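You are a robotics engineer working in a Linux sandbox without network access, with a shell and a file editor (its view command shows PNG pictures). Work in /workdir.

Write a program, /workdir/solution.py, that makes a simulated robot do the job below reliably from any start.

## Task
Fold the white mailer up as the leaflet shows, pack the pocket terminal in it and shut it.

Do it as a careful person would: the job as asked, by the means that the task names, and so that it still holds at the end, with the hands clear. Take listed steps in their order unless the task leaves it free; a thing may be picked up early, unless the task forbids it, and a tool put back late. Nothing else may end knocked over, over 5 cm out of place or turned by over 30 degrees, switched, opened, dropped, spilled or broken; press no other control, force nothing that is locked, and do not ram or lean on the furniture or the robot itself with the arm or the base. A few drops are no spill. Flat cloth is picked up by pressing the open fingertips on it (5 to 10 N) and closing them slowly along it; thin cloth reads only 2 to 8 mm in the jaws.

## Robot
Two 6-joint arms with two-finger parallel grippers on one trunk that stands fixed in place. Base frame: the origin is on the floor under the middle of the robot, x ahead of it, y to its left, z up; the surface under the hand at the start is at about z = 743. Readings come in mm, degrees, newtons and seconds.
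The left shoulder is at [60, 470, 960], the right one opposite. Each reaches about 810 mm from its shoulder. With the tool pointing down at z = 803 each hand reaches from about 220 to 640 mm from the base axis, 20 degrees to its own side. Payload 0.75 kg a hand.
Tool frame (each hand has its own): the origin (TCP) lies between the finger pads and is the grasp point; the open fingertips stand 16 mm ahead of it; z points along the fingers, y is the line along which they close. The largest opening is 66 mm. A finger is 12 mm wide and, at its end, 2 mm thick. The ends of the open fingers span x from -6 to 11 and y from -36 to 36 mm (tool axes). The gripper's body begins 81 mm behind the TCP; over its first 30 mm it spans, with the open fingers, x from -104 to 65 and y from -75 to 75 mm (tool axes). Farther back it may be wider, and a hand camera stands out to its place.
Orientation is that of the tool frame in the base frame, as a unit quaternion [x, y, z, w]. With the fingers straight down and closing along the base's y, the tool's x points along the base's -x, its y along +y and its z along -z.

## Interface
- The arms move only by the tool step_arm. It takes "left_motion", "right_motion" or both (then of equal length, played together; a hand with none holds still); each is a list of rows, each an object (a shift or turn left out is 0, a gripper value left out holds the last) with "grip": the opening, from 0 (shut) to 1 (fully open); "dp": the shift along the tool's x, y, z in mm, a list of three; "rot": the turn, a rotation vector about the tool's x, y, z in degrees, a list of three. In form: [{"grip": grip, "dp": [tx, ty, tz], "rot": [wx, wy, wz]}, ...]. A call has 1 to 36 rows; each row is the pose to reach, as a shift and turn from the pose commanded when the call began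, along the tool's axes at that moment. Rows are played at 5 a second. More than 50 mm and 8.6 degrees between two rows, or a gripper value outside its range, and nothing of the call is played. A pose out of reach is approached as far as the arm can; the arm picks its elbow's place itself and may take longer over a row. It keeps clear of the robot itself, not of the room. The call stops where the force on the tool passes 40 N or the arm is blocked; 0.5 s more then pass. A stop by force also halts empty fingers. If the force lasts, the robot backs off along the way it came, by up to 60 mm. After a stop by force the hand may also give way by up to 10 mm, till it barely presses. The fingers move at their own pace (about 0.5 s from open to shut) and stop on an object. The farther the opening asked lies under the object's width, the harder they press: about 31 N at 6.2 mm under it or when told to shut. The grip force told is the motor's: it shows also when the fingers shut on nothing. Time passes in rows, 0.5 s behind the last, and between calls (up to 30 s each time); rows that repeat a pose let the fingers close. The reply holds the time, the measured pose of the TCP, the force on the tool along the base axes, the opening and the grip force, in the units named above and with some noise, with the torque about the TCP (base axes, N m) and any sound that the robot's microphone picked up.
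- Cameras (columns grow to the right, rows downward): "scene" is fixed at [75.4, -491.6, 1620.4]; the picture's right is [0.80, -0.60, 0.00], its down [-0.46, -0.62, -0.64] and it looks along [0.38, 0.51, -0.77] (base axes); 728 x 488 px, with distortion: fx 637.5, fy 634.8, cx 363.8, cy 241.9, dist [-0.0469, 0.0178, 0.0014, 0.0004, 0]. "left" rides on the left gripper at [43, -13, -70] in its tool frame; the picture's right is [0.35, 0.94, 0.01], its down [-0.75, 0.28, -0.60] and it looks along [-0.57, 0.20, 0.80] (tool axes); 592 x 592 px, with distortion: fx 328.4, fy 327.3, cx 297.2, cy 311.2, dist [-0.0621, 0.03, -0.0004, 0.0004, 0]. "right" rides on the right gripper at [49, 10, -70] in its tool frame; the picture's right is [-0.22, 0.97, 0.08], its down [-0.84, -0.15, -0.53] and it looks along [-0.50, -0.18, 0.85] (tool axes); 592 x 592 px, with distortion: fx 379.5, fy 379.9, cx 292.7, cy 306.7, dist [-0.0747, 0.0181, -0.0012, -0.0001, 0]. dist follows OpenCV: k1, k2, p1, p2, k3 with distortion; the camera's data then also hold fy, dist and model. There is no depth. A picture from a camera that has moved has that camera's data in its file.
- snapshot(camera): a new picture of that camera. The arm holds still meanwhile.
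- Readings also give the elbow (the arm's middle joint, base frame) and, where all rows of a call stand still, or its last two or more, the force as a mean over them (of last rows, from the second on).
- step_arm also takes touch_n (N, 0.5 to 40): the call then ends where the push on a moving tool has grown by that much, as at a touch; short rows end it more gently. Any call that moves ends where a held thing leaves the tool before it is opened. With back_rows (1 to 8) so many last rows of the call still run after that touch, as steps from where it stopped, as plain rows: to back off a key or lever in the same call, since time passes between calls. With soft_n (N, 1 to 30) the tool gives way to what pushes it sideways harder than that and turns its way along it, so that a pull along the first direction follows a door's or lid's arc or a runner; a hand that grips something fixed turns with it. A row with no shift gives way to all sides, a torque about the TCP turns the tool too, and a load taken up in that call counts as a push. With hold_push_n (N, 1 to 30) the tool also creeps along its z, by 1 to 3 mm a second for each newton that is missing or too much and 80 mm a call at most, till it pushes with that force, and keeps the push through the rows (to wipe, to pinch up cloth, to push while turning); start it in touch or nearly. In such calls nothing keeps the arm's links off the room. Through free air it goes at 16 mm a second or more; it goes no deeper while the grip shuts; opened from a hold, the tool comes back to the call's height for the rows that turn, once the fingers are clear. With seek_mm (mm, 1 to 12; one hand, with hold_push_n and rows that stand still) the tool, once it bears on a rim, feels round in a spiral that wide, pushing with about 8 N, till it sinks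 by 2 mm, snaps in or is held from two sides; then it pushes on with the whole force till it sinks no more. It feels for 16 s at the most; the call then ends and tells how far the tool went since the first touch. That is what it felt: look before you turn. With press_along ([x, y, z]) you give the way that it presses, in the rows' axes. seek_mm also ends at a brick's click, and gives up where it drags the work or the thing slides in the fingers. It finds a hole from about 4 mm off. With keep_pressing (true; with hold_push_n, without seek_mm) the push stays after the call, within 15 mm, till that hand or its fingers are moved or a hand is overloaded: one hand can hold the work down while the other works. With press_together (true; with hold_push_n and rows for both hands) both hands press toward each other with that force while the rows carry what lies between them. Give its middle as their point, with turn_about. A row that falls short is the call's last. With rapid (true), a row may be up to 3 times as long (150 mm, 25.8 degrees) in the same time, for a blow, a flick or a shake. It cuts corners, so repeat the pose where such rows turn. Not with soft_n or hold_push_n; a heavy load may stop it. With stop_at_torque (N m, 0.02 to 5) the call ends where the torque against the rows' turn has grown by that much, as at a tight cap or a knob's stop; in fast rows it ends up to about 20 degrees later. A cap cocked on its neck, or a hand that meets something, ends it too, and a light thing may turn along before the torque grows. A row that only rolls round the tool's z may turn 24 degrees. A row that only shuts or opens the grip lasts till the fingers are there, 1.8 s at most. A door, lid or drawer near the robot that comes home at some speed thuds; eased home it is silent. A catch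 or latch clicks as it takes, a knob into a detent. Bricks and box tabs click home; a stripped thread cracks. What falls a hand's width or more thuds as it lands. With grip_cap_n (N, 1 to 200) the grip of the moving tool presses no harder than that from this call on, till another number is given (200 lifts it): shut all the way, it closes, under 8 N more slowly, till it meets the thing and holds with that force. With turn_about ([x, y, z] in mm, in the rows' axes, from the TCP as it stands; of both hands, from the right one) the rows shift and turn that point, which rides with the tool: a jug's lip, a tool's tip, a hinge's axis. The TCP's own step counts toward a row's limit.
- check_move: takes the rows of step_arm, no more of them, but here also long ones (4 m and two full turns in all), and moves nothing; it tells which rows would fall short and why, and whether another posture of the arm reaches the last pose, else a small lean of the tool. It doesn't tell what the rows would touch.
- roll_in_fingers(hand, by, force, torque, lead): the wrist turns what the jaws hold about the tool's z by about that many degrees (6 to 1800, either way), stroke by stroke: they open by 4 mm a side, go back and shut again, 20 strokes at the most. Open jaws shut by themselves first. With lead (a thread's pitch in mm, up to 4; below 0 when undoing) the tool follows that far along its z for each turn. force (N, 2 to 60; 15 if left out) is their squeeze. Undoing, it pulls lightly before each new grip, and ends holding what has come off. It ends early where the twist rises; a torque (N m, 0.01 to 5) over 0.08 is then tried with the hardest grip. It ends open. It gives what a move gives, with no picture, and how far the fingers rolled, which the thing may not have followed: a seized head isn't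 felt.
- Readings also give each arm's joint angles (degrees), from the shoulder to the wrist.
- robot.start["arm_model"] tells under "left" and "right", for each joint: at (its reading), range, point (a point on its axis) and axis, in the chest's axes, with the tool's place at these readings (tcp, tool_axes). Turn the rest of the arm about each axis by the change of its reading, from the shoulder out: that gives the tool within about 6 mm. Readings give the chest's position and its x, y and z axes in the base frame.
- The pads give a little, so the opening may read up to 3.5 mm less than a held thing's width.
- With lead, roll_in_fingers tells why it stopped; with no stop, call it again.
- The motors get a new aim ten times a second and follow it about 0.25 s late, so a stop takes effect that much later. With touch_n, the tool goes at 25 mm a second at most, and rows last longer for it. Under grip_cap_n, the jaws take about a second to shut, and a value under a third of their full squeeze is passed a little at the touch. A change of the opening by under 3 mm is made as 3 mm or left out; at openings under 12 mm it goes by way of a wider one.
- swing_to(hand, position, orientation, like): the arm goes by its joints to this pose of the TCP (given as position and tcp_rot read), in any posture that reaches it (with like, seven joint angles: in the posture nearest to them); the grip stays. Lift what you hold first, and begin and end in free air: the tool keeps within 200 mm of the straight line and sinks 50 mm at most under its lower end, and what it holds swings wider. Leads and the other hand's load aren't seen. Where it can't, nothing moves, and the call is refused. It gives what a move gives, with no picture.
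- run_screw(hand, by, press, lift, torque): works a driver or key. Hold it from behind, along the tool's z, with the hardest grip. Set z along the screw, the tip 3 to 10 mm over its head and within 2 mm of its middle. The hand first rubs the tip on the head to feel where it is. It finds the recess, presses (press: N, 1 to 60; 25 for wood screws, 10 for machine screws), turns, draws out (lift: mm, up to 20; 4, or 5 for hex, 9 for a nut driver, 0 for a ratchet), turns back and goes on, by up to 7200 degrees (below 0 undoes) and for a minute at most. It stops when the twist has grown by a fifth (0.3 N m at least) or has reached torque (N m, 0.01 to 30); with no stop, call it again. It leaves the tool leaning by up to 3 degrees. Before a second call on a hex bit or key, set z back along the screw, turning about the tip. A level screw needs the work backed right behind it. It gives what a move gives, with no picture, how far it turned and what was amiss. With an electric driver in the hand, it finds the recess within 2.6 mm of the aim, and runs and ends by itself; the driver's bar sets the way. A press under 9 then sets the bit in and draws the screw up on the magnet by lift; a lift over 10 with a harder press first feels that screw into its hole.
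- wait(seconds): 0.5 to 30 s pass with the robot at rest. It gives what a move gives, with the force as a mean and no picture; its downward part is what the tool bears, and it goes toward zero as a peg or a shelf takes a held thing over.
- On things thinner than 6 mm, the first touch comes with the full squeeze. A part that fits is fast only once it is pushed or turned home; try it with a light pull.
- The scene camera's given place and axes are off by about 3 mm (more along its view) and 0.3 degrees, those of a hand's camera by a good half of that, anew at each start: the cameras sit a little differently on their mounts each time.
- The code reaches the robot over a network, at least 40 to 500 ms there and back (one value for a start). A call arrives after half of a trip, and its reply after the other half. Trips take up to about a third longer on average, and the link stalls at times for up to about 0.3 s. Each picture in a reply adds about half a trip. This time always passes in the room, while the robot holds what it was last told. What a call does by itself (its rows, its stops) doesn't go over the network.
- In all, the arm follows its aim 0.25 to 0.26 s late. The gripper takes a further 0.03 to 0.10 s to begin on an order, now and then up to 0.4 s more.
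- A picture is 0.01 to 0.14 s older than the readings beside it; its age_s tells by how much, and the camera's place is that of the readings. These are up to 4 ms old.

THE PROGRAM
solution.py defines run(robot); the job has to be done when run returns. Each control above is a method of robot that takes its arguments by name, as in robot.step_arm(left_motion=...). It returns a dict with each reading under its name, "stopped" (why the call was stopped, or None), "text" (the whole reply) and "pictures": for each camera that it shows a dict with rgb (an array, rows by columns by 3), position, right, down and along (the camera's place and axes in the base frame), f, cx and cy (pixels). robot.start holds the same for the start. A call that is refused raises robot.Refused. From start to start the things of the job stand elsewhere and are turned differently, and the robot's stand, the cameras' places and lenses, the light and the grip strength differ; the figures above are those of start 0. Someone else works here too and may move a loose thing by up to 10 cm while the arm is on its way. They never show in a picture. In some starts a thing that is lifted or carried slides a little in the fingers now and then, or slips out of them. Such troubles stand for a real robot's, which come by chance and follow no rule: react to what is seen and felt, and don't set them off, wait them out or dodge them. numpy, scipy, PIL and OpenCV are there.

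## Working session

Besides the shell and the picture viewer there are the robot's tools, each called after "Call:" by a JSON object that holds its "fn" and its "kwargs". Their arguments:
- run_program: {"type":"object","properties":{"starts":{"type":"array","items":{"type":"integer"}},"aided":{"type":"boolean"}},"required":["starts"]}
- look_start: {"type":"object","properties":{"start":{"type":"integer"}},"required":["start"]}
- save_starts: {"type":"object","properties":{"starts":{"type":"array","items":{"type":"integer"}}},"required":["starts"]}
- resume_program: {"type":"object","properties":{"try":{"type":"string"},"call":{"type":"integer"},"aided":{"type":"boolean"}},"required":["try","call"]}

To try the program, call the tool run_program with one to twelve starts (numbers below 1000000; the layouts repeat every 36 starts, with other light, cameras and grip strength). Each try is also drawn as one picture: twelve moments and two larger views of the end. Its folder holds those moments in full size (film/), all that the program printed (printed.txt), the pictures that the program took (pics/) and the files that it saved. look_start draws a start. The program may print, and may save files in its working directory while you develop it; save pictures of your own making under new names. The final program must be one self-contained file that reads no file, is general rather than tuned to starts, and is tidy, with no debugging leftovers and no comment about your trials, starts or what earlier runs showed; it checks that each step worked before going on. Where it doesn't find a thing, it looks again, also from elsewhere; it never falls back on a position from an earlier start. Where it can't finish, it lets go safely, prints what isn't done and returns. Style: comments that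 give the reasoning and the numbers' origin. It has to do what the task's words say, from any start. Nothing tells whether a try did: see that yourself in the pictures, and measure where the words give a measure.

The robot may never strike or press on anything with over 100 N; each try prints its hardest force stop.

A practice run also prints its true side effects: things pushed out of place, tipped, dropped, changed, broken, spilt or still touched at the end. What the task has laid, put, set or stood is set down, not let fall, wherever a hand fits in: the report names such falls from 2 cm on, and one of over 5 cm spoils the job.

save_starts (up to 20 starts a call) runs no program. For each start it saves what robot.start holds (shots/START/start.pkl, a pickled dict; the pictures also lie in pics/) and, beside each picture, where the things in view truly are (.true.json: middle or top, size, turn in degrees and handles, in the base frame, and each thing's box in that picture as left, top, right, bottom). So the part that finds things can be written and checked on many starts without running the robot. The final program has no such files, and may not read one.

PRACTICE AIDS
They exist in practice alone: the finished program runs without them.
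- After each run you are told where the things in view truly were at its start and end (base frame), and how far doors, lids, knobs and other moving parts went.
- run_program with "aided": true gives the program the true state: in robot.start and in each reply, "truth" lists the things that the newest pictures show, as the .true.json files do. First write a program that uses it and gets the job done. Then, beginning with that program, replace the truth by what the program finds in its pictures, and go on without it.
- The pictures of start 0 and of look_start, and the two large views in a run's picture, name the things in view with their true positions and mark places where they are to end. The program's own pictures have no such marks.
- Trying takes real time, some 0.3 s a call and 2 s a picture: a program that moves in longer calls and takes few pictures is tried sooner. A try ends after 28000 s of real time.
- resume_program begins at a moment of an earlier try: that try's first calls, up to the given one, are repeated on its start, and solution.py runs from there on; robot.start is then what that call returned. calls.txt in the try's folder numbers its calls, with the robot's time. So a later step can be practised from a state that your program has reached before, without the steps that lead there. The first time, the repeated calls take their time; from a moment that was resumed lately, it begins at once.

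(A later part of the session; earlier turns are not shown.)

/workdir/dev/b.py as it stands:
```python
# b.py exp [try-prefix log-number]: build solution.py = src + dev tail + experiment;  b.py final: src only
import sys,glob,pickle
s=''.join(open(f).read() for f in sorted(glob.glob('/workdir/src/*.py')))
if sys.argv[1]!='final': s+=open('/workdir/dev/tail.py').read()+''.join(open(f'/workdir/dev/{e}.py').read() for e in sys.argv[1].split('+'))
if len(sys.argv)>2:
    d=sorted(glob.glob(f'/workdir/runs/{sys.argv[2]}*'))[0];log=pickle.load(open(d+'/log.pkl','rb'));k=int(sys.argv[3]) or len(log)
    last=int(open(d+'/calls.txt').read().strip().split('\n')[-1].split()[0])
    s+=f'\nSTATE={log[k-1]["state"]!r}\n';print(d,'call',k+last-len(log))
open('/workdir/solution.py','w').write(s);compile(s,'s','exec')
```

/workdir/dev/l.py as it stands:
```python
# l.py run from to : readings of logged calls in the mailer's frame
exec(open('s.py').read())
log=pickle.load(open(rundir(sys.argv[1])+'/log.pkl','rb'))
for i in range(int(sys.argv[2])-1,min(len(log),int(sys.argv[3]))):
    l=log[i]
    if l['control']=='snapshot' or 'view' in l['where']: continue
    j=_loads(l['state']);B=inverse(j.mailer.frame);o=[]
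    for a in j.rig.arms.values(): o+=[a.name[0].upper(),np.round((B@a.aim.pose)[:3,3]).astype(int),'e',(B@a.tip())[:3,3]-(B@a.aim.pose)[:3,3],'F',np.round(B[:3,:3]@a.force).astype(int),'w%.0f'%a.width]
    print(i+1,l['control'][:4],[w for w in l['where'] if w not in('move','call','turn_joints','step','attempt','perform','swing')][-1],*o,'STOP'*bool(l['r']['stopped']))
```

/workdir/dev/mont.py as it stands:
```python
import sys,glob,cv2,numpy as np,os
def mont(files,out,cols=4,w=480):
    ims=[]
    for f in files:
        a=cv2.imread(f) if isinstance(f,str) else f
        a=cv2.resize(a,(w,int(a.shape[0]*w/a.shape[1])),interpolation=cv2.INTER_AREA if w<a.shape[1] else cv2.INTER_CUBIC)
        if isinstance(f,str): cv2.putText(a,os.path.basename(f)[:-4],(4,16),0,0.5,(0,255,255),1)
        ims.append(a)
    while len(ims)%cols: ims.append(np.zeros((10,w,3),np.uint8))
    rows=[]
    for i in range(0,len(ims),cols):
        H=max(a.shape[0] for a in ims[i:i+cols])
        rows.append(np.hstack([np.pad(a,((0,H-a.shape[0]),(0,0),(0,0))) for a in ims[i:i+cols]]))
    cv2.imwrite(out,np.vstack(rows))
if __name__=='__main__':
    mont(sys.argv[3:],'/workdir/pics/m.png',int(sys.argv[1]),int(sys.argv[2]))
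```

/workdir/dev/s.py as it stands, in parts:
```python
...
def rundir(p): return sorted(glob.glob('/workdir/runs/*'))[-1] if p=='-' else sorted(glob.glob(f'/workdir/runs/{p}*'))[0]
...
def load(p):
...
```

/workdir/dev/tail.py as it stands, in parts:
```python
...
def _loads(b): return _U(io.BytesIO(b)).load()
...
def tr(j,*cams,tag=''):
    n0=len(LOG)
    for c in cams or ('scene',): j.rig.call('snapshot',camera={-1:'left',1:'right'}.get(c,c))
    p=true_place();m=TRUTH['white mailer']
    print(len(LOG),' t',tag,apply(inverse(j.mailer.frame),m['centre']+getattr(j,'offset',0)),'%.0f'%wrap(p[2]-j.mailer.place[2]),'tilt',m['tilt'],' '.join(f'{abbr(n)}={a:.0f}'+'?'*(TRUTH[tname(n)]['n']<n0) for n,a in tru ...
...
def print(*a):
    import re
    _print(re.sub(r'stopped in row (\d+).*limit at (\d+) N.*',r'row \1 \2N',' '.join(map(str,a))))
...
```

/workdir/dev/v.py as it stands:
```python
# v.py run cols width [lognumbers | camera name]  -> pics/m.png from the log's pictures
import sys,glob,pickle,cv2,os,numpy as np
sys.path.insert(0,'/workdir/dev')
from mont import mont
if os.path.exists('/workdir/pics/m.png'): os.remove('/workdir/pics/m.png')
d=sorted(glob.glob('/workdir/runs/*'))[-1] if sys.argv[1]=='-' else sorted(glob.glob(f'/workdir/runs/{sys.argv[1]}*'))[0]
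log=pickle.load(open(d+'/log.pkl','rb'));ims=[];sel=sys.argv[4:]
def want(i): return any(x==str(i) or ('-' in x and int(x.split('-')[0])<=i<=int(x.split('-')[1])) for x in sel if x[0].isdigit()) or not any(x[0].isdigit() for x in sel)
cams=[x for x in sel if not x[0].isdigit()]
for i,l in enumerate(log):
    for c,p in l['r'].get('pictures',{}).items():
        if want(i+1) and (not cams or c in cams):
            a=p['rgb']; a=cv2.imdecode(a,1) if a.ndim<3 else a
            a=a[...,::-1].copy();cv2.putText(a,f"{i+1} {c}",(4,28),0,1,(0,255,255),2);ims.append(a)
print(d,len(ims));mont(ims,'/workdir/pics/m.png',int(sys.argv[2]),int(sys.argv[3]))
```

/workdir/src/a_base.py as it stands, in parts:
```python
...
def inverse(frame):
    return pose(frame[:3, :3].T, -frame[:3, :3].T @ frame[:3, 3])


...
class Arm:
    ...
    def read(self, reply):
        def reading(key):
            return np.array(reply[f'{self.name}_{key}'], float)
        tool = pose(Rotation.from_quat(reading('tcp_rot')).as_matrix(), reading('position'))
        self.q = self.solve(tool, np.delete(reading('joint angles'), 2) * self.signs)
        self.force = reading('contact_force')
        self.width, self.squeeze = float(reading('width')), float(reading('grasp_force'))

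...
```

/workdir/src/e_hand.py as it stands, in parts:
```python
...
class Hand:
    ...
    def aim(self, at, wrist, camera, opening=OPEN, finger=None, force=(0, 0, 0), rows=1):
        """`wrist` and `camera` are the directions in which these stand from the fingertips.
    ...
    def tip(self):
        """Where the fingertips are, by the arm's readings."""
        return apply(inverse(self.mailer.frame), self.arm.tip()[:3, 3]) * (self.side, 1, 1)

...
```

Call:
{"fn": "run_program", "kwargs": {"starts": [0,2,4,5], "aided": true}}

```text
start 0: the program ran to its end; ended at 717 s after 324 calls; force stops 0; side effects: none; picture: runs/063_start0/film.png
truly, at the start (base frame, mm): white mailer middle [321.0, -31.0, 744.0], turned -92.0 degrees; pocket terminal middle [590.0, -297.0, 756.0], turned 93.0 degrees; white mailer inside top [325.0, -31.0, 745.0], turned -92.0 degrees; white mailer right inner wall middle [316.0, -209.0, 744.0], turned to 0.0 degrees (shut 90.0, open 0.0); white mailer right wall top middle [317.0, -181.0, 744.0], turned to 0.0 degrees (shut 90.0, open 0.0); white mailer left outer wall middle [325.0, 91.0, 744.0], turned to 0.0 degrees (shut 90.0, open 0.0); white mailer left back ear middle [405.0, 85.0, 744.0], turned to 0.0 degrees (shut 90.0, open 0.0); white mailer right outer wall middle [318.0, -153.0, 744.0], turned to 0.0 degrees (shut 90.0, open 0.0); white mailer left wall top middle [326.0, 120.0, 744.0], turned to 0.0 degrees (shut 90.0, open 0.0); white mailer back wall middle [404.0, -33.0, 744.0], turned to -0.0 degrees (shut 90.0, open 0.0); white mailer right back ear middle [399.0, -151.0, 744.0], turned to 0.0 degrees (shut 90.0, open 0.0); white mailer left inner wall middle [327.0, 147.0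, 744.0], turned to 0.0 degrees (shut 90.0, open 0.0); white mailer left front ear middle [244.0, 89.0, 744.0], turned to -0.0 degrees (shut 90.0, open 0.0); white mailer front wall middle [240.0, -28.0, 744.0], turned to 0.0 degrees (shut 90.0, open 0.0); white mailer left lid wing middle [490.0, 71.0, 744.0], turned to 0.0 degrees (shut 90.0, open 0.0); white mailer right front ear middle [238.0, -146.0, 744.0], turned to -0.0 degrees (shut 90.0, open 0.0)
truly, at the end (base frame, mm): white mailer middle [303.0, 43.0, 744.0], turned -62.0 degrees; pocket terminal middle [315.0, 42.0, 758.0], turned 35.0 degrees; white mailer inside top [306.0, 45.0, 745.0], turned -62.0 degrees; white mailer left lid wing middle [304.0, 165.0, 853.0], turned to 9.5 degrees (shut 90.0, open 0.0); white mailer right lid wing middle [380.0, -10.0, 854.0], turned to 102.7 degrees (shut 90.0, open 0.0); white mailer tuck flap middle [348.0, 68.0, 921.0], turned to 52.6 degrees (shut 90.0, open 0.0); white mailer right wall top middle [347.0, -39.0, 796.0], turned to 89.3 degrees (shut 90.0, open 0.0); white mailer lid middle [357.0, 72.0, 850.0], turned to -7.5 degrees (shut 90.0, open 0.0); white mailer left wall top middle [258.0, 126.0, 796.0], turned to 88.2 degrees (shut 90.0, open 0.0); white mailer right front ear middle [319.0, -54.0, 768.0], turned to 89.5 degrees (shut 90.0, open 0.0); white mailer right outer wall middle [348.0, -41.0, 770.0], turned to 89.5 degrees (shut 90.0, open 0.0); white mailer right inner wall middle [346.0, -37.0, 770.0], turned to 90.9 degrees (shut 90.0, open 0.0); white mailer left back ear middle [286.0, 140.0, 768.0], turned to 89.5 degrees (shut 90.0, open 0.0); white mailer left outer wall middle [257.0, 128.0, 770.0], turned to 89.5 degrees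 (shut 90.0, open 0.0); white mailer left inner wall middle [259.0, 124.0, 770.0], turned to 92.0 degrees (shut 90.0, open 0.0); white mailer front wall middle [253.0, 16.0, 769.0], turned to 89.5 degrees (shut 90.0, open 0.0)
truly, parts that move: white mailer right inner wall turns from 90 (shut) to 0 (open) degrees: 0 at the start, 0 to 112.9 on the way, 90.9 at the end; white mailer right wall top turns from 90 (shut) to 0 (open) degrees: 0 at the start, -0.6 to 101.2 on the way, 89.3 at the end; white mailer left outer wall turns from 90 (shut) to 0 (open) degrees: 0 at the start, 0 to 90.5 on the way, 89.5 at the end; white mailer left back ear turns from 90 (shut) to 0 (open) degrees: 0 at the start, -6.4 to 162 on the way, 89.5 at the end; white mailer right outer wall turns from 90 (shut) to 0 (open) degrees: 0 at the start, 0 to 90.5 on the way, 89.5 at the end; white mailer left wall top turns from 90 (shut) to 0 (open) degrees: 0 at the start, -0.5 to 101.7 on the way, 88.2 at the end; white mailer back wall turns from 90 (shut) to 0 (open) degrees: -0 at the start, -0 to 143 on the way, 90.8 at the end; white mailer right back ear turns from 90 (shut) to 0 (open) degrees: 0 at the start, -6.4 to 162.7 on the way, 89.5 at the end
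27 cal [318.9 -34.1 -91.9] [-2.1 -3.1] 0.2 7
35 T [343  41 -90] q88   
63 cal [346.1  41.7 -90.4] [ 1.1 -2.3] 0.4 20
80 T [358  54 -88] q81 BW=45 LBE=14  
96 T [358  55 -88] q81 FW=55 RFE=14  
110 T [358  55 -88] q71 FW=109 LFE=2(-16) RFE=0(-16)  
123 T [352  56 -86] q80 FW=85 BW=78 LFE=-16 LBE=3 RFE=-13  
139 T [352  56 -86] q79 BW=70 LBE=92  
153 T [352  56 -86] q81 RBE=94  
167 T [366  53 -88] q82 LFE=96  
180 T [368  54 -88] q82 RFE=96  
195 T [370  53 -88] q80 LOW=42  
211 T [364  54 -88] q81 ROW=42  
  !! 220 ['heard: click, click']
228 T [364  55 -88] q79 BW=89 ROW=89 RWT=108(88) RIW=40(93) RFE=96(90)  
  !! 235 ['heard: click, click']
242 T [364  54 -88] q80 FW=90 LOW=90 LWT=84 LIW=90 RWT=90 RIW=90 RFE=90  
253 T [365  53 -89] q80 L=-27 LWT=90 LFE=90  
271 T [363  53 -90] q81   
283 T [364  54 -89] q76 BW=85(91) L=5(-6) TF=46(53)  
297 T [332  39 -68] q77 L=4(-5) LLW=5 RLW=101  
302 T [331  39 -69] q80 L=4(-5)  
316 T [304  42 -63] q72 L=2(-8) LLW=18(10)  
321 T [303  42 -62] q78 L=1(-8) TF=51 LLW=18(10) RLW=106  
folding the wings in: a place is out of the left arm's reach
324 T [303  42 -62] q79 L=1(-8)  
folding the wings in: a place is out of the left arm's reach
324 UNFINISHED folding the wings in
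cpu 71

start 2: the program ran to its end; ended at 728 s after 321 calls; force stops 0; side effects: none; picture: runs/063_start2/film.png
truly, at the start (base frame, mm): white mailer middle [354.0, 124.0, 741.0], turned -56.0 degrees; pocket terminal middle [385.0, -125.0, 754.0], turned -30.0 degrees; white mailer inside top [357.0, 126.0, 742.0], turned -56.0 degrees; white mailer right front ear middle [354.0, -18.0, 741.0], turned to -0.0 degrees (shut 90.0, open 0.0); white mailer left back ear middle [354.0, 267.0, 741.0], turned to 0.0 degrees (shut 90.0, open 0.0); white mailer front wall middle [287.0, 78.0, 741.0], turned to 0.0 degrees (shut 90.0, open 0.0); white mailer left lid wing middle [430.0, 306.0, 741.0], turned to 0.0 degrees (shut 90.0, open 0.0); white mailer back wall middle [422.0, 171.0, 741.0], turned to -0.0 degrees (shut 90.0, open 0.0); white mailer left outer wall middle [285.0, 225.0, 741.0], turned to -0.0 degrees (shut 90.0, open 0.0); white mailer right outer wall middle [423.0, 24.0, 741.0], turned to -0.0 degrees (shut 90.0, open 0.0); white mailer left wall top middle [269.0, 248.0, 741.0], turned to -0.0 degrees (shut 90.0, open 0.0); white mailer right wall top middle [439.0, 0.0, 741.0], turned to -0.0 degrees (shut 90.0, open 0.0); white mailer lid middle [488.0, 216.0, 741.0], turned to 0.0 degrees (shut 90.0, open 0.0); white mailer left inner wall middle [253.0, 271.0, 741.0], turned to -0.0 degrees (shut 90.0, open 0.0); white mailer right inner wall middle [455.0, -23.0, 741.0], turned to -0.0 degrees (shut 90.0, open 0.0); white mailer left front ear middle [221.0, 176.0, 741.0], turned to 0.0 degrees (shut 90.0, open 0.0)
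truly, at the end (base frame, mm): white mailer middle [349.0, 55.0, 741.0], turned -88.0 degrees; pocket terminal middle [528.0, -239.0, 753.0], turned 0.0 degrees; white mailer inside top [353.0, 55.0, 742.0], turned -88.0 degrees; white mailer right lid wing middle [428.0, -49.0, 848.0], turned to -1.0 degrees (shut 90.0, open 0.0); white mailer left lid wing middle [421.0, 164.0, 848.0], turned to -1.3 degrees (shut 90.0, open 0.0); white mailer left inner wall middle [344.0, 213.0, 794.0], turned to 1.3 degrees (shut 90.0, open 0.0); white mailer right inner wall middle [353.0, -49.0, 794.0], turned to 74.6 degrees (shut 90.0, open 0.0); white mailer right wall top middle [353.0, -73.0, 784.0], turned to 36.8 degrees (shut 90.0, open 0.0); white mailer left wall top middle [345.0, 193.0, 776.0], turned to 1.2 degrees (shut 90.0, open 0.0); white mailer right back ear middle [389.0, -39.0, 769.0], turned to 86.6 degrees (shut 90.0, open 0.0); white mailer left back ear middle [383.0, 147.0, 769.0], turned to 95.8 degrees (shut 90.0, open 0.0); white mailer right outer wall middle [353.0, -57.0, 761.0], turned to 51.6 degrees (shut 90.0, open 0.0); white mailer tuck flap middle [437.0, 58.0, 923.0], turned to 0.0 degrees (shut 90.0, open 0.0); white mailer left outer wall middle [346.0, 171.0, 758.0], turned to 39.7 degrees (shut 90.0, open 0.0); white mailer left front ear middle [313.0, 146.0, 767.0], turned to 91.9 degrees (shut 90.0, open 0.0); white mailer right front ear middle [319.0, -40.0, 767.0], turned to 88.3 degrees (shut 90.0, open 0.0)
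truly, parts that move: white mailer right front ear turns from 90 (shut) to 0 (open) degrees: -0 at the start, -42.8 to 172 on the way, 88.3 at the end; white mailer left back ear turns from 90 (shut) to 0 (open) degrees: 0 at the start, -11.5 to 167.2 on the way, 95.8 at the end; white mailer front wall turns from 90 (shut) to 0 (open) degrees: 0 at the start, 0 to 153.6 on the way, 85.4 at the end; white mailer left lid wing turns from 90 (shut) to 0 (open) degrees: 0 at the start, -1.4 to 0.1 on the way, -1.3 at the end; white mailer back wall turns from 90 (shut) to 0 (open) degrees: -0 at the start, -0.1 to 145.2 on the way, 82.8 at the end; white mailer left outer wall turns from 90 (shut) to 0 (open) degrees: -0 at the start, -0 to 41 on the way, 39.7 at the end; white mailer right outer wall turns from 90 (shut) to 0 (open) degrees: -0 at the start, -0 to 90.5 on the way, 51.6 at the end; white mailer left wall top turns from 90 (shut) to 0 (open) degrees: -0 at the start, -0.4 to 9.2 on the way, 1.2 at the end
27 cal [358.  122.6 -56.1] [ 4.  -1.4] -1.3 7
47 T [358 123 -56] q88   
56 T [348  55 -80] q85   
65 T [350  48 -85] q85   
93 cal [350.5  47.8 -85.2] [ 4.5 -2.2] -1.4 20
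110 T [364  51 -88] q81 BW=49 LBE=8  
126 T [364  52 -88] q83 FW=54 RFE=14  
140 T [366  52 -88] q74 FW=102 L=-5 LFE=-1(-19) RFE=-3(-19)  
153 T [365  52 -88] q66 FW=109 BW=85 L=-5(1) LFE=-4(-19) LBE=-3 RFE=-3(-19)  
169 T [366  52 -88] q64 BW=77 LFE=-5(-19) LBE=95 RFE=-3(-19)  
183 T [367  53 -88] q69 [ 2.3  0.8 -0.9] LFE=-5(-19) RFE=-4(-19) RBE=98  
196 T [366  52 -88] q75 FW=86 LFE=94 RFE=-19  
209 T [370  52 -88] q77 RFE=97  
225 T [364  53 -88] q77 LOW=42  
240 T [367  53 -88] q78 ROW=43  
258 T [363  53 -88] q77 BW=82 ROW=50 RWT=54(38) RIW=51(71) RFE=96(90) RBE=88  
261 T [363  53 -88] q76 RWT=58(38) RIW=51(71)  
279 T [360  53 -88] q78 RWT=45(38) RIW=67(74)  
282 T [360  53 -88] q77 RWT=45(38) RIW=67(74)  
300 T [357  53 -89] q79 L=0 RIW=67(74) RFE=95(88)  
303 T [357  53 -89] q79 RWT=46(39) RIW=67(74) RFE=95(88)  
321 T [354  53 -89] q77 RWT=44(37) RIW=67(75) RFE=95(88) RBE=80(87)  
321 UNFINISHED locking the side walls
cpu 77

start 4: the program ran to its end; ended at 265 s after 169 calls; force stops 4, the hardest at 44 N; side effects: none; picture: runs/063_start4/film.png
truly, at the start (base frame, mm): white mailer middle [351.0, 109.0, 735.0], turned -82.0 degrees; pocket terminal middle [511.0, -162.0, 748.0], turned -94.0 degrees; white mailer inside top [355.0, 110.0, 736.0], turned -82.0 degrees; aerial frame middle [365.0, -620.0, 739.0], turned -94.0 degrees; stripe reader middle [400.0, -545.0, 738.0], turned -62.0 degrees; round speaker middle [465.0, -556.0, 738.0], turned -50.0 degrees; lower shell middle [528.0, -740.0, 746.0], turned -94.0 degrees; white mailer left back ear middle [413.0, 238.0, 735.0], turned to 0.0 degrees (shut 90.0, open 0.0); white mailer left outer wall middle [333.0, 230.0, 735.0], turned to 0.0 degrees (shut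 90.0, open 0.0); white mailer left wall top middle [329.0, 258.0, 735.0], turned to 0.0 degrees (shut 90.0, open 0.0); white mailer left inner wall middle [325.0, 286.0, 735.0], turned to 0.0 degrees (shut 90.0, open 0.0); white mailer left lid wing middle [499.0, 239.0, 735.0], turned to 0.0 degrees (shut 90.0, open 0.0); tested board middle [585.0, -616.0, 754.0], turned -67.0 degrees; white mailer back wall middle [432.0, 121.0, 735.0], turned to -0.0 degrees (shut 90.0, open 0.0); white mailer left front ear middle [254.0, 214.0, 735.0], turned to -0.0 degrees (shut 90.0, open 0.0); board rest middle [585.0, -616.0, 741.0], turned -67.0 degrees
truly, at the end (base frame, mm): white mailer middle [308.0, 51.0, 735.0], turned -85.0 degrees; pocket terminal middle [575.0, -194.0, 748.0], turned -89.0 degrees; white mailer inside top [312.0, 51.0, 736.0], turned -85.0 degrees; white mailer right inner wall middle [325.0, -127.0, 735.0], turned to 0.0 degrees (shut 90.0, open 0.0); white mailer right wall top middle [322.0, -99.0, 735.0], turned to 0.0 degrees (shut 90.0, open 0.0); white mailer right outer wall middle [319.0, -71.0, 735.0], turned to 0.1 degrees (shut 90.0, open 0.0); white mailer right front ear middle [239.0, -74.0, 735.0], turned to 0.0 degrees (shut 90.0, open 0.0); white mailer right back ear middle [399.0, -59.0, 735.0], turned to 0.0 degrees (shut 90.0, open 0.0); white mailer left inner wall middle [291.0, 228.0, 735.0], turned to -0.0 degrees (shut 90.0, open 0.0); white mailer left back ear middle [378.0, 172.0, 747.0], turned to 29.8 degrees (shut 90.0, open 0.0); white mailer left wall top middle [294.0, 200.0, 735.0], turned to -0.0 degrees (shut 90.0, open 0.0); white mailer right lid wing middle [482.0, -40.0, 735.0], turned to 0.0 degrees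 (shut 90.0, open 0.0); white mailer front wall middle [227.0, 43.0, 735.0], turned to 0.0 degrees (shut 90.0, open 0.0); white mailer back wall middle [390.0, 58.0, 735.0], turned to -0.0 degrees (shut 90.0, open 0.0); white mailer left outer wall middle [297.0, 172.0, 735.0], turned to 0.0 degrees (shut 90.0, open 0.0); white mailer left lid wing middle [462.0, 172.0, 735.0], turned to 0.0 degrees (shut 90.0, open 0.0)
truly, parts that move: white mailer left back ear turns from 90 (shut) to 0 (open) degrees: 0 at the start, 0 to 29.8 on the way, 29.8 at the end; white mailer left outer wall turns from 90 (shut) to 0 (open) degrees: 0 at the start, 0 to 0 on the way, 0 at the end; white mailer left wall top turns from 90 (shut) to 0 (open) degrees: 0 at the start, 0 to 0 on the way, -0 at the end; white mailer left inner wall turns from 90 (shut) to 0 (open) degrees: 0 at the start, 0 to 0 on the way, -0 at the end; white mailer left lid wing turns from 90 (shut) to 0 (open) degrees: 0 at the start, 0 to 0 on the way, 0 at the end; white mailer back wall turns from 90 (shut) to 0 (open) degrees: -0 at the start, -0 to -0 on the way, -0 at the end; white mailer left front ear turns from 90 (shut) to 0 (open) degrees: -0 at the start, -0 to -0 on the way, 0 at the end; white mailer right inner wall turns from 90 (shut) to 0 (open) degrees: 0 at the start, 0 to 0 on the way, 0 at the end
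27 cal [351.1 107.7 -81.8] [ 0.1 -1.3] -2.9 7
45 T [351 108 -82] q85   
54 T [308  57 -80] q84   
63 T [307  48 -84] q86   
91 cal [308.6  48.4 -84.4] [ 1.6 -1.6] -4.4 20
raising the long walls: row 10 40N
112 T [309  48 -85] q81 LBE=21  
raising the long walls: row 10 40N
133 T [309  48 -85] q85 LBE=31  
raising the long walls: row 10 40N
154 T [310  48 -85] q84   
raising the long walls: row 9 44N
169 UNFINISHED raising the long walls
cpu 22

start 5: the program ran to its end; ended at 975 s after 416 calls; force stops 1, the hardest at 40 N; side effects: none; picture: runs/063_start5/film.png
truly, at the start (base frame, mm): white mailer middle [355.0, 263.0, 733.0], turned -75.0 degrees; pocket terminal middle [487.0, -62.0, 746.0], turned 104.0 degrees; white mailer inside top [359.0, 264.0, 734.0], turned -75.0 degrees; white mailer left outer wall middle [324.0, 381.0, 733.0], turned to 0.0 degrees (shut 90.0, open 0.0); white mailer left wall top middle [317.0, 408.0, 733.0], turned to 0.0 degrees (shut 90.0, open 0.0); white mailer left front ear middle [248.0, 356.0, 733.0], turned to -0.0 degrees (shut 90.0, open 0.0); white mailer front wall middle [276.0, 242.0, 733.0], turned to 0.0 degrees (shut 90.0, open 0.0); white mailer left back ear middle [403.0, 397.0, 733.0], turned to 0.0 degrees (shut 90.0, open 0.0); white mailer left inner wall middle [310.0, 435.0, 733.0], turned to 0.0 degrees (shut 90.0, open 0.0); white mailer back wall middle [435.0, 283.0, 733.0], turned to -0.0 degrees (shut 90.0, open 0.0); white mailer left lid wing middle [488.0, 408.0, 733.0], turned to 0.0 degrees (shut 90.0, open 0.0); white mailer lid middle [513.0, 304.0, 733.0], turned to -0.0 degrees (shut 90.0, open 0.0); white mailer right outer wall middle [386.0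, 145.0, 733.0], turned to 0.0 degrees (shut 90.0, open 0.0); white mailer right front ear middle [307.0, 128.0, 733.0], turned to -0.0 degrees (shut 90.0, open 0.0); white mailer right back ear middle [463.0, 169.0, 733.0], turned to 0.0 degrees (shut 90.0, open 0.0); white mailer right wall top middle [393.0, 117.0, 733.0], turned to 0.0 degrees (shut 90.0, open 0.0)
truly, at the end (base frame, mm): white mailer middle [294.0, 13.0, 733.0], turned -48.0 degrees; pocket terminal middle [307.0, 28.0, 748.0], turned 39.0 degrees; white mailer inside top [297.0, 16.0, 734.0], turned -48.0 degrees; white mailer left lid wing middle [264.0, 126.0, 843.0], turned to 28.2 degrees (shut 90.0, open 0.0); white mailer tuck flap middle [331.0, 46.0, 910.0], turned to 52.4 degrees (shut 90.0, open 0.0); white mailer lid middle [340.0, 54.0, 840.0], turned to -6.2 degrees (shut 90.0, open 0.0); white mailer right lid wing middle [381.0, -21.0, 844.0], turned to 103.5 degrees (shut 90.0, open 0.0); white mailer right wall top middle [357.0, -57.0, 785.0], turned to 87.1 degrees (shut 90.0, open 0.0); white mailer right front ear middle [333.0, -78.0, 758.0], turned to 89.5 degrees (shut 90.0, open 0.0); white mailer left wall top middle [232.0, 83.0, 785.0], turned to 88.3 degrees (shut 90.0, open 0.0); white mailer right outer wall middle [358.0, -58.0, 759.0], turned to 89.5 degrees (shut 90.0, open 0.0); white mailer right inner wall middle [355.0, -55.0, 760.0], turned to 93.0 degrees (shut 90.0, open 0.0); white mailer left back ear middle [255.0, 104.0, 757.0], turned to 89.5 degrees (shut 90.0, open 0.0); white mailer left outer wall middle [231.0, 85.0, 759.0], turned to 89.5 degrees (shut 90.0, open 0.0); white mailer left inner wall middle [234.0, 81.0, 760.0], turned to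 91.8 degrees (shut 90.0, open 0.0); white mailer front wall middle [253.0, -24.0, 759.0], turned to 89.5 degrees (shut 90.0, open 0.0)
truly, parts that move: white mailer left outer wall turns from 90 (shut) to 0 (open) degrees: 0 at the start, 0 to 90.5 on the way, 89.5 at the end; white mailer left wall top turns from 90 (shut) to 0 (open) degrees: 0 at the start, -0.3 to 100.8 on the way, 88.3 at the end; white mailer left front ear turns from 90 (shut) to 0 (open) degrees: -0 at the start, -45.9 to 172 on the way, 89.5 at the end; white mailer front wall turns from 90 (shut) to 0 (open) degrees: 0 at the start, 0 to 154.4 on the way, 89.5 at the end; white mailer left back ear turns from 90 (shut) to 0 (open) degrees: 0 at the start, -4.1 to 163.9 on the way, 89.5 at the end; white mailer left inner wall turns from 90 (shut) to 0 (open) degrees: 0 at the start, 0 to 113 on the way, 91.8 at the end; white mailer back wall turns from 90 (shut) to 0 (open) degrees: -0 at the start, -0 to 141.2 on the way, 90.7 at the end; white mailer left lid wing turns from 90 (shut) to 0 (open) degrees: 0 at the start, -1.3 to 28.3 on the way, 28.2 at the end
27 cal [350.4 264.9 -75.1] [-4.6  1.9] 1.7 7
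45 T [350 265 -75] q89   
54 T [272 154 -73] q87   
63 T [301 115 -86] q83 [ 0.4 -2.8  0.3]   
72 T [319  68 -86] q80   
100 cal [320.9  72.  -85.6] [-2.1  4. ] -1.1 20
117 T [364  51 -88] q82 BW=49 LBE=15  
raising the long walls: row 10 40N
138 T [364  51 -88] q82 RFE=18  
154 T [365  51 -87] q79 FW=53  
168 T [372  54 -90] q79 L=-5  
171 T [372  54 -91] q79   
185 T [374  54 -91] q79 FW=86 LFE=-21 RFE=-16  
198 T [364  56 -88] q72 BW=81 LBE=5  
214 T [364  56 -88] q77 BW=72 LBE=95  
228 T [364  56 -88] q80 RBE=96  
241 T [369  55 -88] q78 LFE=96  
254 T [372  56 -88] q79 RFE=97  
270 T [364  55 -88] q78 LOW=43  
285 T [366  56 -88] q77 ROW=43  
  !! 294 ['heard: click, click']
302 T [364  57 -88] q79 BW=90 ROW=88 RWT=55(87) RIW=90 RFE=96(90)  
  !! 309 ['heard: click, click']
316 T [367  57 -88] q80 LOW=89 LWT=88 LIW=90 LFE=90 LBE=89 RWT=90 RFE=90 RBE=90  
327 T [368  58 -88] q79 L=-27  
347 T [367  57 -88] q82   
359 T [368  57 -88] q75 BW=85(91) L=5(-6) TF=46(53)  
373 T [338  59 -79] q69 L=2(-7) TF=41(53) LLW=7 RLW=31(102)  
378 T [338  59 -78] q74 L=2(-7) TF=48 RLW=101  
392 T [314  44 -66] q71 L=4(-6) LLW=28  
397 T [314  43 -66] q77 L=3(-6)  
411 T [292  16 -47] q77 L=2(-6) LLW=33 RLW=106  
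416 T [292  16 -47] q79 L=2(-6)  
folding the wings in: a place is out of the left arm's reach
416 UNFINISHED folding the wings in
cpu 100
```

```bash
cd /workdir/dev; python - <<'E'
exec(open('s.py').read())
for r in ('063_start0','063_start2','062_start3','063_start4','063_start5'):
  log=pickle.load(open(rundir(r)+'/log.pkl','rb'));o=[]
  for i,l in enumerate(log):
    if 'hold_down' in l['where'] and 'perform' not in l['where']:
        j=_loads(l['state']);B=inverse(j.mailer.frame)
        for a in j.rig.arms.values():
            if a.aim.force[2]<-5: o.append('%s%.0f:%.1f'%(a.name[0],abs((B@a.aim.pose)[0,3]),(B@a.tip())[2,3]-4.5))
  print(r[-1],*o)
  print('   ',*[a.error[[0,1,2,3,4,5,15,16,17]] for a in j.rig.arms.values()])
E
python l.py 063_start4 92 98 | cut -c1-150;python l.py 063_start5 123 124 | cut -c1-150; python l.py 063_start5 157 162 | cut -c1-150; python l.py 063_start2 241 253 | cut -c1-150
```

```text
0 r30:-1.3 l30:-0.7 r16:-0.3 r162:-1.2 r162:-1.0 l162:-0.4
    [ 0.8 -0.4  0.4 -3.  -0.4  1.5  2.2  0.5 -2.5] [-0.7 -0.1  0.3  0.7  0.8  4.1 -1.9 -0.8  0.2]
2 r30:-1.2 l30:0.9 r16:-0.5 r162:-1.3 r162:-1.3 l162:0.5
    [-1.   0.2 -0.3  1.8 -2.3  1.6  1.6 -0.1  0.5] [-0.8  0.6 -0.4 -0.1  1.1 -1.6 -2.1 -1.6  0.4]
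3 r30:0.9 l30:0.5 l30:0.4 r16:1.8 r16:1.8 r162:1.3 r162:1.1 l162:-0.0
    [-1.2  0.6 -0.4  4.4 -1.7 -1.3 -0.8 -2.7  0. ] [-0.4  0.3 -0.5  1.5 -1.4  3.5 -1.  -2.3 -0.3]
4 r30:0.9 r30:0.8 r30:0.6 r30:0.8
    [-1.1  1.1 -0.6  3.3 -0.2 -2.8 -1.6 -0.9  5. ] [ 1.7  1.4 -0.6 -6.4 -0.4 -1.5 -2.4 -1.1  3.9]
5 r30:0.2 l30:0.1 l30:0.3 r16:1.2 r16:1.3 r162:0.2 r162:0.6 l162:0.5
    [ 0.2 -0.2  0.6  1.8  1.7 -1.2  0.3 -1.1  4.3] [ 2.4  0.7 -0.6 -4.8 -0.7 -0.7  0.7 -2.8 -1.2]
92 swin hold_down L [-335  198  333] e [-2.8  1.5 -1.7] F [ 0  0 -1] w66 R [464 107 316] e [-294.  -108.8 -203.4] F [0 1 0] w66 
93 step hold_down L [-335  198  333] e [-2.8  1.5 -1.6] F [ 0  1 -1] w66 R [30  0  4] e [-0.7 -3.6  1.1] F [ 6 -5 16] w29 
94 step hold_down L [-335  198  333] e [-2.8  1.5 -1.6] F [ 1  1 -1] w66 R [30  0  4] e [-0.8 -3.6  0.9] F [ 6 -4 22] w29 
95 swin lift_ear L [-335  198  333] e [ 176.5 -123.2 -211.6] F [0 1 1] w66 R [30  0  4] e [-0.8 -3.6  0.9] F [ 5 -4 22] w29 
96 step lift_ear L [-157   76  113] e [ 0.9  0.1 -1.2] F [1 1 0] w66 R [30  0  4] e [-0.2 -3.4  0.8] F [ 7 -3 22] w29 
97 swin raise_wall L [-157   76  113] e [-12.5   2.  -10.2] F [0 1 1] w66 R [30  0  4] e [-0.3 -3.3  0.8] F [ 5 -4 23] w29 
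98 step raise_wall L [-80  75  34] e [-36.3  16.3  -5.5] F [ 1  1 -1] w66 R [30  0  4] e [-0.1 -3.1  1.3] F [3 0 6] w29 STOP
123 swin raise_wall L [-30   0   4] e [-0.5 -3.8  0.1] F [-5 -3 21] w29 R [157 -76 113] e [12.5 -5.  -8. ] F [-2  2 -1] w66 
124 step raise_wall L [-30   0   4] e [-0.6 -3.8  0.5] F [-2 -1  7] w29 R [ 78 -65  38] e [ 44.4  -7.2 -10.9] F [-1  1  0] w66 STOP
157 step hold_down L [-153   16  167] e [-0.5 -0.6  0.2] F [ 0  0 -2] w66 R [16 28  4] e [-1.2 -1.1  1.2] F [ 7 -4 19] w20 
158 swin crease_front_wall L [-153   16  167] e [-17.3 -98.4 -38.5] F [ 2  0 -1] w66 R [16 28  4] e [-1.2 -1.1  1.2] F [ 6 -3 18] w20 
159 step crease_front_wall L [-40 -10  21] e [ 10.4 -30.   -1. ] F [ -6 -19  16] w29 R [16 28  4] e [-1.  -0.4  1.6] F [ 4 -2 16] w20 
160 wait crease_front_wall L [-40 -10  21] e [ 10.4 -30.   -1.7] F [ -4 -17  15] w29 R [16 28  4] e [-1.  -0.1  1.1] F [ 3 -2 16] w20 
161 step crease_front_wall L [-170  -59  144] e [-1.1 -1.7 -2. ] F [ 2  1 -1] w66 R [16 28  4] e [-1.1  2.3  1.2] F [ 2  0 14] w20 
162 step lift_off L [-170  -59  144] e [-1.6 -2.9 -2. ] F [ 2  1 -1] w66 R [191  28 114] e [ 1.2  0.7 -2.4] F [ 0  3 -2] w20 
241 swin pinch_lid L [-154   12  167] e [-36.4  90.1 -33.3] F [ 1 -1  1] w66 R [154  12 167] e [ 0.8  0.  -1.8] F [ 2 -3  1] w66 
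242 step pinch_lid L [-68  56  95] e [ 0.9 -2.9  0.6] F [2 3 8] w1 R [154  12 167] e [ 0.8  0.  -1.8] F [ 2 -2  0] w66 
243 step hold_back_wall L [-68  59  95] e [ 1.2 -1.   0.3] F [-1 -1 14] w1 R [154  12 167] e [ 0.8  0.  -1.8] F [ 1 -2  0] w66 
244 swin roll_side L [-68  59  95] e [ 1.2 -0.4  0.3] F [-2  0 12] w1 R [154  12 167] e [ 73.6 -20.7 -50.5] F [-2  2  0] w66 
245 step roll_side L [-68  59  95] e [1.2 0.  0.2] F [-1 -2 13] w1 R [87 -8 17] e [ 0.1 -0.8 -1.9] F [ 2 -1  1] w18 
246 step roll_side L [-68  59  95] e [ 1.2 -0.1  0.3] F [ 0 -1 14] w1 R [92 -8 16] e [ 0.2 -0.4 -1.7] F [-7  5 -3] w5 
247 step roll_side L [-68  59  95] e [ 1.3 -0.3  0.2] F [-1 -2 14] w1 R [90 -8 16] e [ 1.5 -0.2 -1.1] F [-5  3  2] w9 
248 step roll_side L [-68  59  95] e [-0.1  0.7  0.5] F [-5 -2 15] w1 R [98 -8 16] e [-1.7  0.   3.6] F [ 8 -4  4] w10 
249 step roll_side L [-68  59  95] e [ 1.9 -1.3  0.2] F [ 0  0 14] w1 R [90 -8 16] e [ 2.7  0.3 -2. ] F [-5  4  1] w8 
250 step roll_side L [-68  59  95] e [-0.6  1.3  0.3] F [-4 -2 15] w1 R [99 -8 16] e [-1.6  1.1  3.8] F [ 8 -4  4] w13 
251 step roll_side L [-68  59  95] e [ 1.  -0.1  0.1] F [ 1  0 12] w1 R [203  -8 127] e [-1.2  0.6 -2.8] F [-2  2  0] w66 
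252 step release_lid L [-200   56  163] e [ 0.7 -1.6  0.3] F [ 1  2 -1] w44 R [203  -8 127] e [ 0.1 -0.6 -3.1] F [-2  1 -1] w66 
```

```bash
cd /workdir/dev; cat > x.py <<'E'
def main(j):
    tr(j,'scene',-1,1)
E
python b.py x 063_start5 160
```

```text
/workdir/runs/063_start5 call 160
```

Call:
{"fn": "resume_program", "kwargs": {"try": "063_start5", "call": 160, "aided": true}}

```text
start 5: the program ran to its end; ended at 328 s after 3 calls; force stops 1, the hardest at 40 N; side effects: pack box is still touched; pack box front is still touched; picture: runs/064_start5/film.png
truly, at the start (base frame, mm): white mailer middle [355.0, 263.0, 733.0], turned -75.0 degrees; pocket terminal middle [487.0, -62.0, 746.0], turned 104.0 degrees; white mailer inside top [359.0, 264.0, 734.0], turned -75.0 degrees; white mailer left outer wall middle [324.0, 381.0, 733.0], turned to 0.0 degrees (shut 90.0, open 0.0); white mailer left wall top middle [317.0, 408.0, 733.0], turned to 0.0 degrees (shut 90.0, open 0.0); white mailer left front ear middle [248.0, 356.0, 733.0], turned to -0.0 degrees (shut 90.0, open 0.0); white mailer front wall middle [276.0, 242.0, 733.0], turned to 0.0 degrees (shut 90.0, open 0.0); white mailer left back ear middle [403.0, 397.0, 733.0], turned to 0.0 degrees (shut 90.0, open 0.0); white mailer left inner wall middle [310.0, 435.0, 733.0], turned to 0.0 degrees (shut 90.0, open 0.0); white mailer back wall middle [435.0, 283.0, 733.0], turned to -0.0 degrees (shut 90.0, open 0.0); white mailer left lid wing middle [488.0, 408.0, 733.0], turned to 0.0 degrees (shut 90.0, open 0.0); white mailer lid middle [513.0, 304.0, 733.0], turned to -0.0 degrees (shut 90.0, open 0.0); white mailer right outer wall middle [386.0,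 145.0, 733.0], turned to 0.0 degrees (shut 90.0, open 0.0); white mailer right front ear middle [307.0, 128.0, 733.0], turned to -0.0 degrees (shut 90.0, open 0.0); white mailer right back ear middle [463.0, 169.0, 733.0], turned to 0.0 degrees (shut 90.0, open 0.0); white mailer right wall top middle [393.0, 117.0, 733.0], turned to 0.0 degrees (shut 90.0, open 0.0)
truly, at the end (base frame, mm): white mailer middle [367.0, 48.0, 733.0], turned -88.0 degrees; pocket terminal middle [578.0, -203.0, 746.0], turned 90.0 degrees; white mailer inside top [371.0, 48.0, 734.0], turned -88.0 degrees; white mailer front wall middle [314.0, 47.0, 759.0], turned to 97.2 degrees (shut 90.0, open 0.0); white mailer back wall middle [441.0, 50.0, 752.0], turned to 46.1 degrees (shut 90.0, open 0.0); white mailer left front ear middle [311.0, 164.0, 758.0], turned to 0.2 degrees (shut 90.0, open 0.0); white mailer left outer wall middle [363.0, 170.0, 734.0], turned to 0.5 degrees (shut 90.0, open 0.0); white mailer right outer wall middle [371.0, -74.0, 733.0], turned to -0.2 degrees (shut 90.0, open 0.0); white mailer lid middle [498.0, 52.0, 810.0], turned to -0.9 degrees (shut 90.0, open 0.0); white mailer left wall top middle [363.0, 198.0, 734.0], turned to 1.2 degrees (shut 90.0, open 0.0); white mailer right front ear middle [325.0, -70.0, 757.0], turned to 17.0 degrees (shut 90.0, open 0.0); white mailer left back ear middle [432.0, 167.0, 755.0], turned to 15.3 degrees (shut 90.0, open 0.0); white mailer right wall top middle [372.0, -102.0, 733.0], turned to 2.1 degrees (shut 90.0, open 0.0); white mailer left inner wall middle [362.0, 226.0, 735.0], turned to 0.0 degrees (shut 90.0, open 0.0); white mailer right lid wing middle [503.0, -54.0, 811.0], turned to 0.0 degrees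 (shut 90.0, open 0.0); white mailer right inner wall middle [373.0, -130.0, 734.0], turned to 0.0 degrees (shut 90.0, open 0.0)
truly, parts that move: white mailer left outer wall turns from 90 (shut) to 0 (open) degrees: 0 at the start, 0 to 0.5 on the way, 0.5 at the end; white mailer left wall top turns from 90 (shut) to 0 (open) degrees: 0 at the start, 0 to 1.3 on the way, 1.2 at the end; white mailer left front ear turns from 90 (shut) to 0 (open) degrees: -0 at the start, -0 to 0.2 on the way, 0.2 at the end; white mailer front wall turns from 90 (shut) to 0 (open) degrees: 0 at the start, 0 to 99.2 on the way, 97.2 at the end; white mailer left back ear turns from 90 (shut) to 0 (open) degrees: 0 at the start, 0 to 19.9 on the way, 15.3 at the end; white mailer left inner wall turns from 90 (shut) to 0 (open) degrees: 0 at the start, 0 to 0 on the way, 0 at the end; white mailer back wall turns from 90 (shut) to 0 (open) degrees: -0 at the start, -0 to 65.7 on the way, 46.1 at the end; white mailer left lid wing turns from 90 (shut) to 0 (open) degrees: 0 at the start, -0.3 to 0.3 on the way, 0.3 at the end
3  t  [-0.7 -0.3  2.1] -1 tilt 0 FW=97 BW=46 LBE=15 RWT=2 RFE=17
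cpu 0
```

```bash
cd /workdir/dev; python v.py - 3 520; python b.py x 063_start2 248
```

```text
/workdir/runs/064_start5 3
/workdir/runs/063_start2 call 248
```

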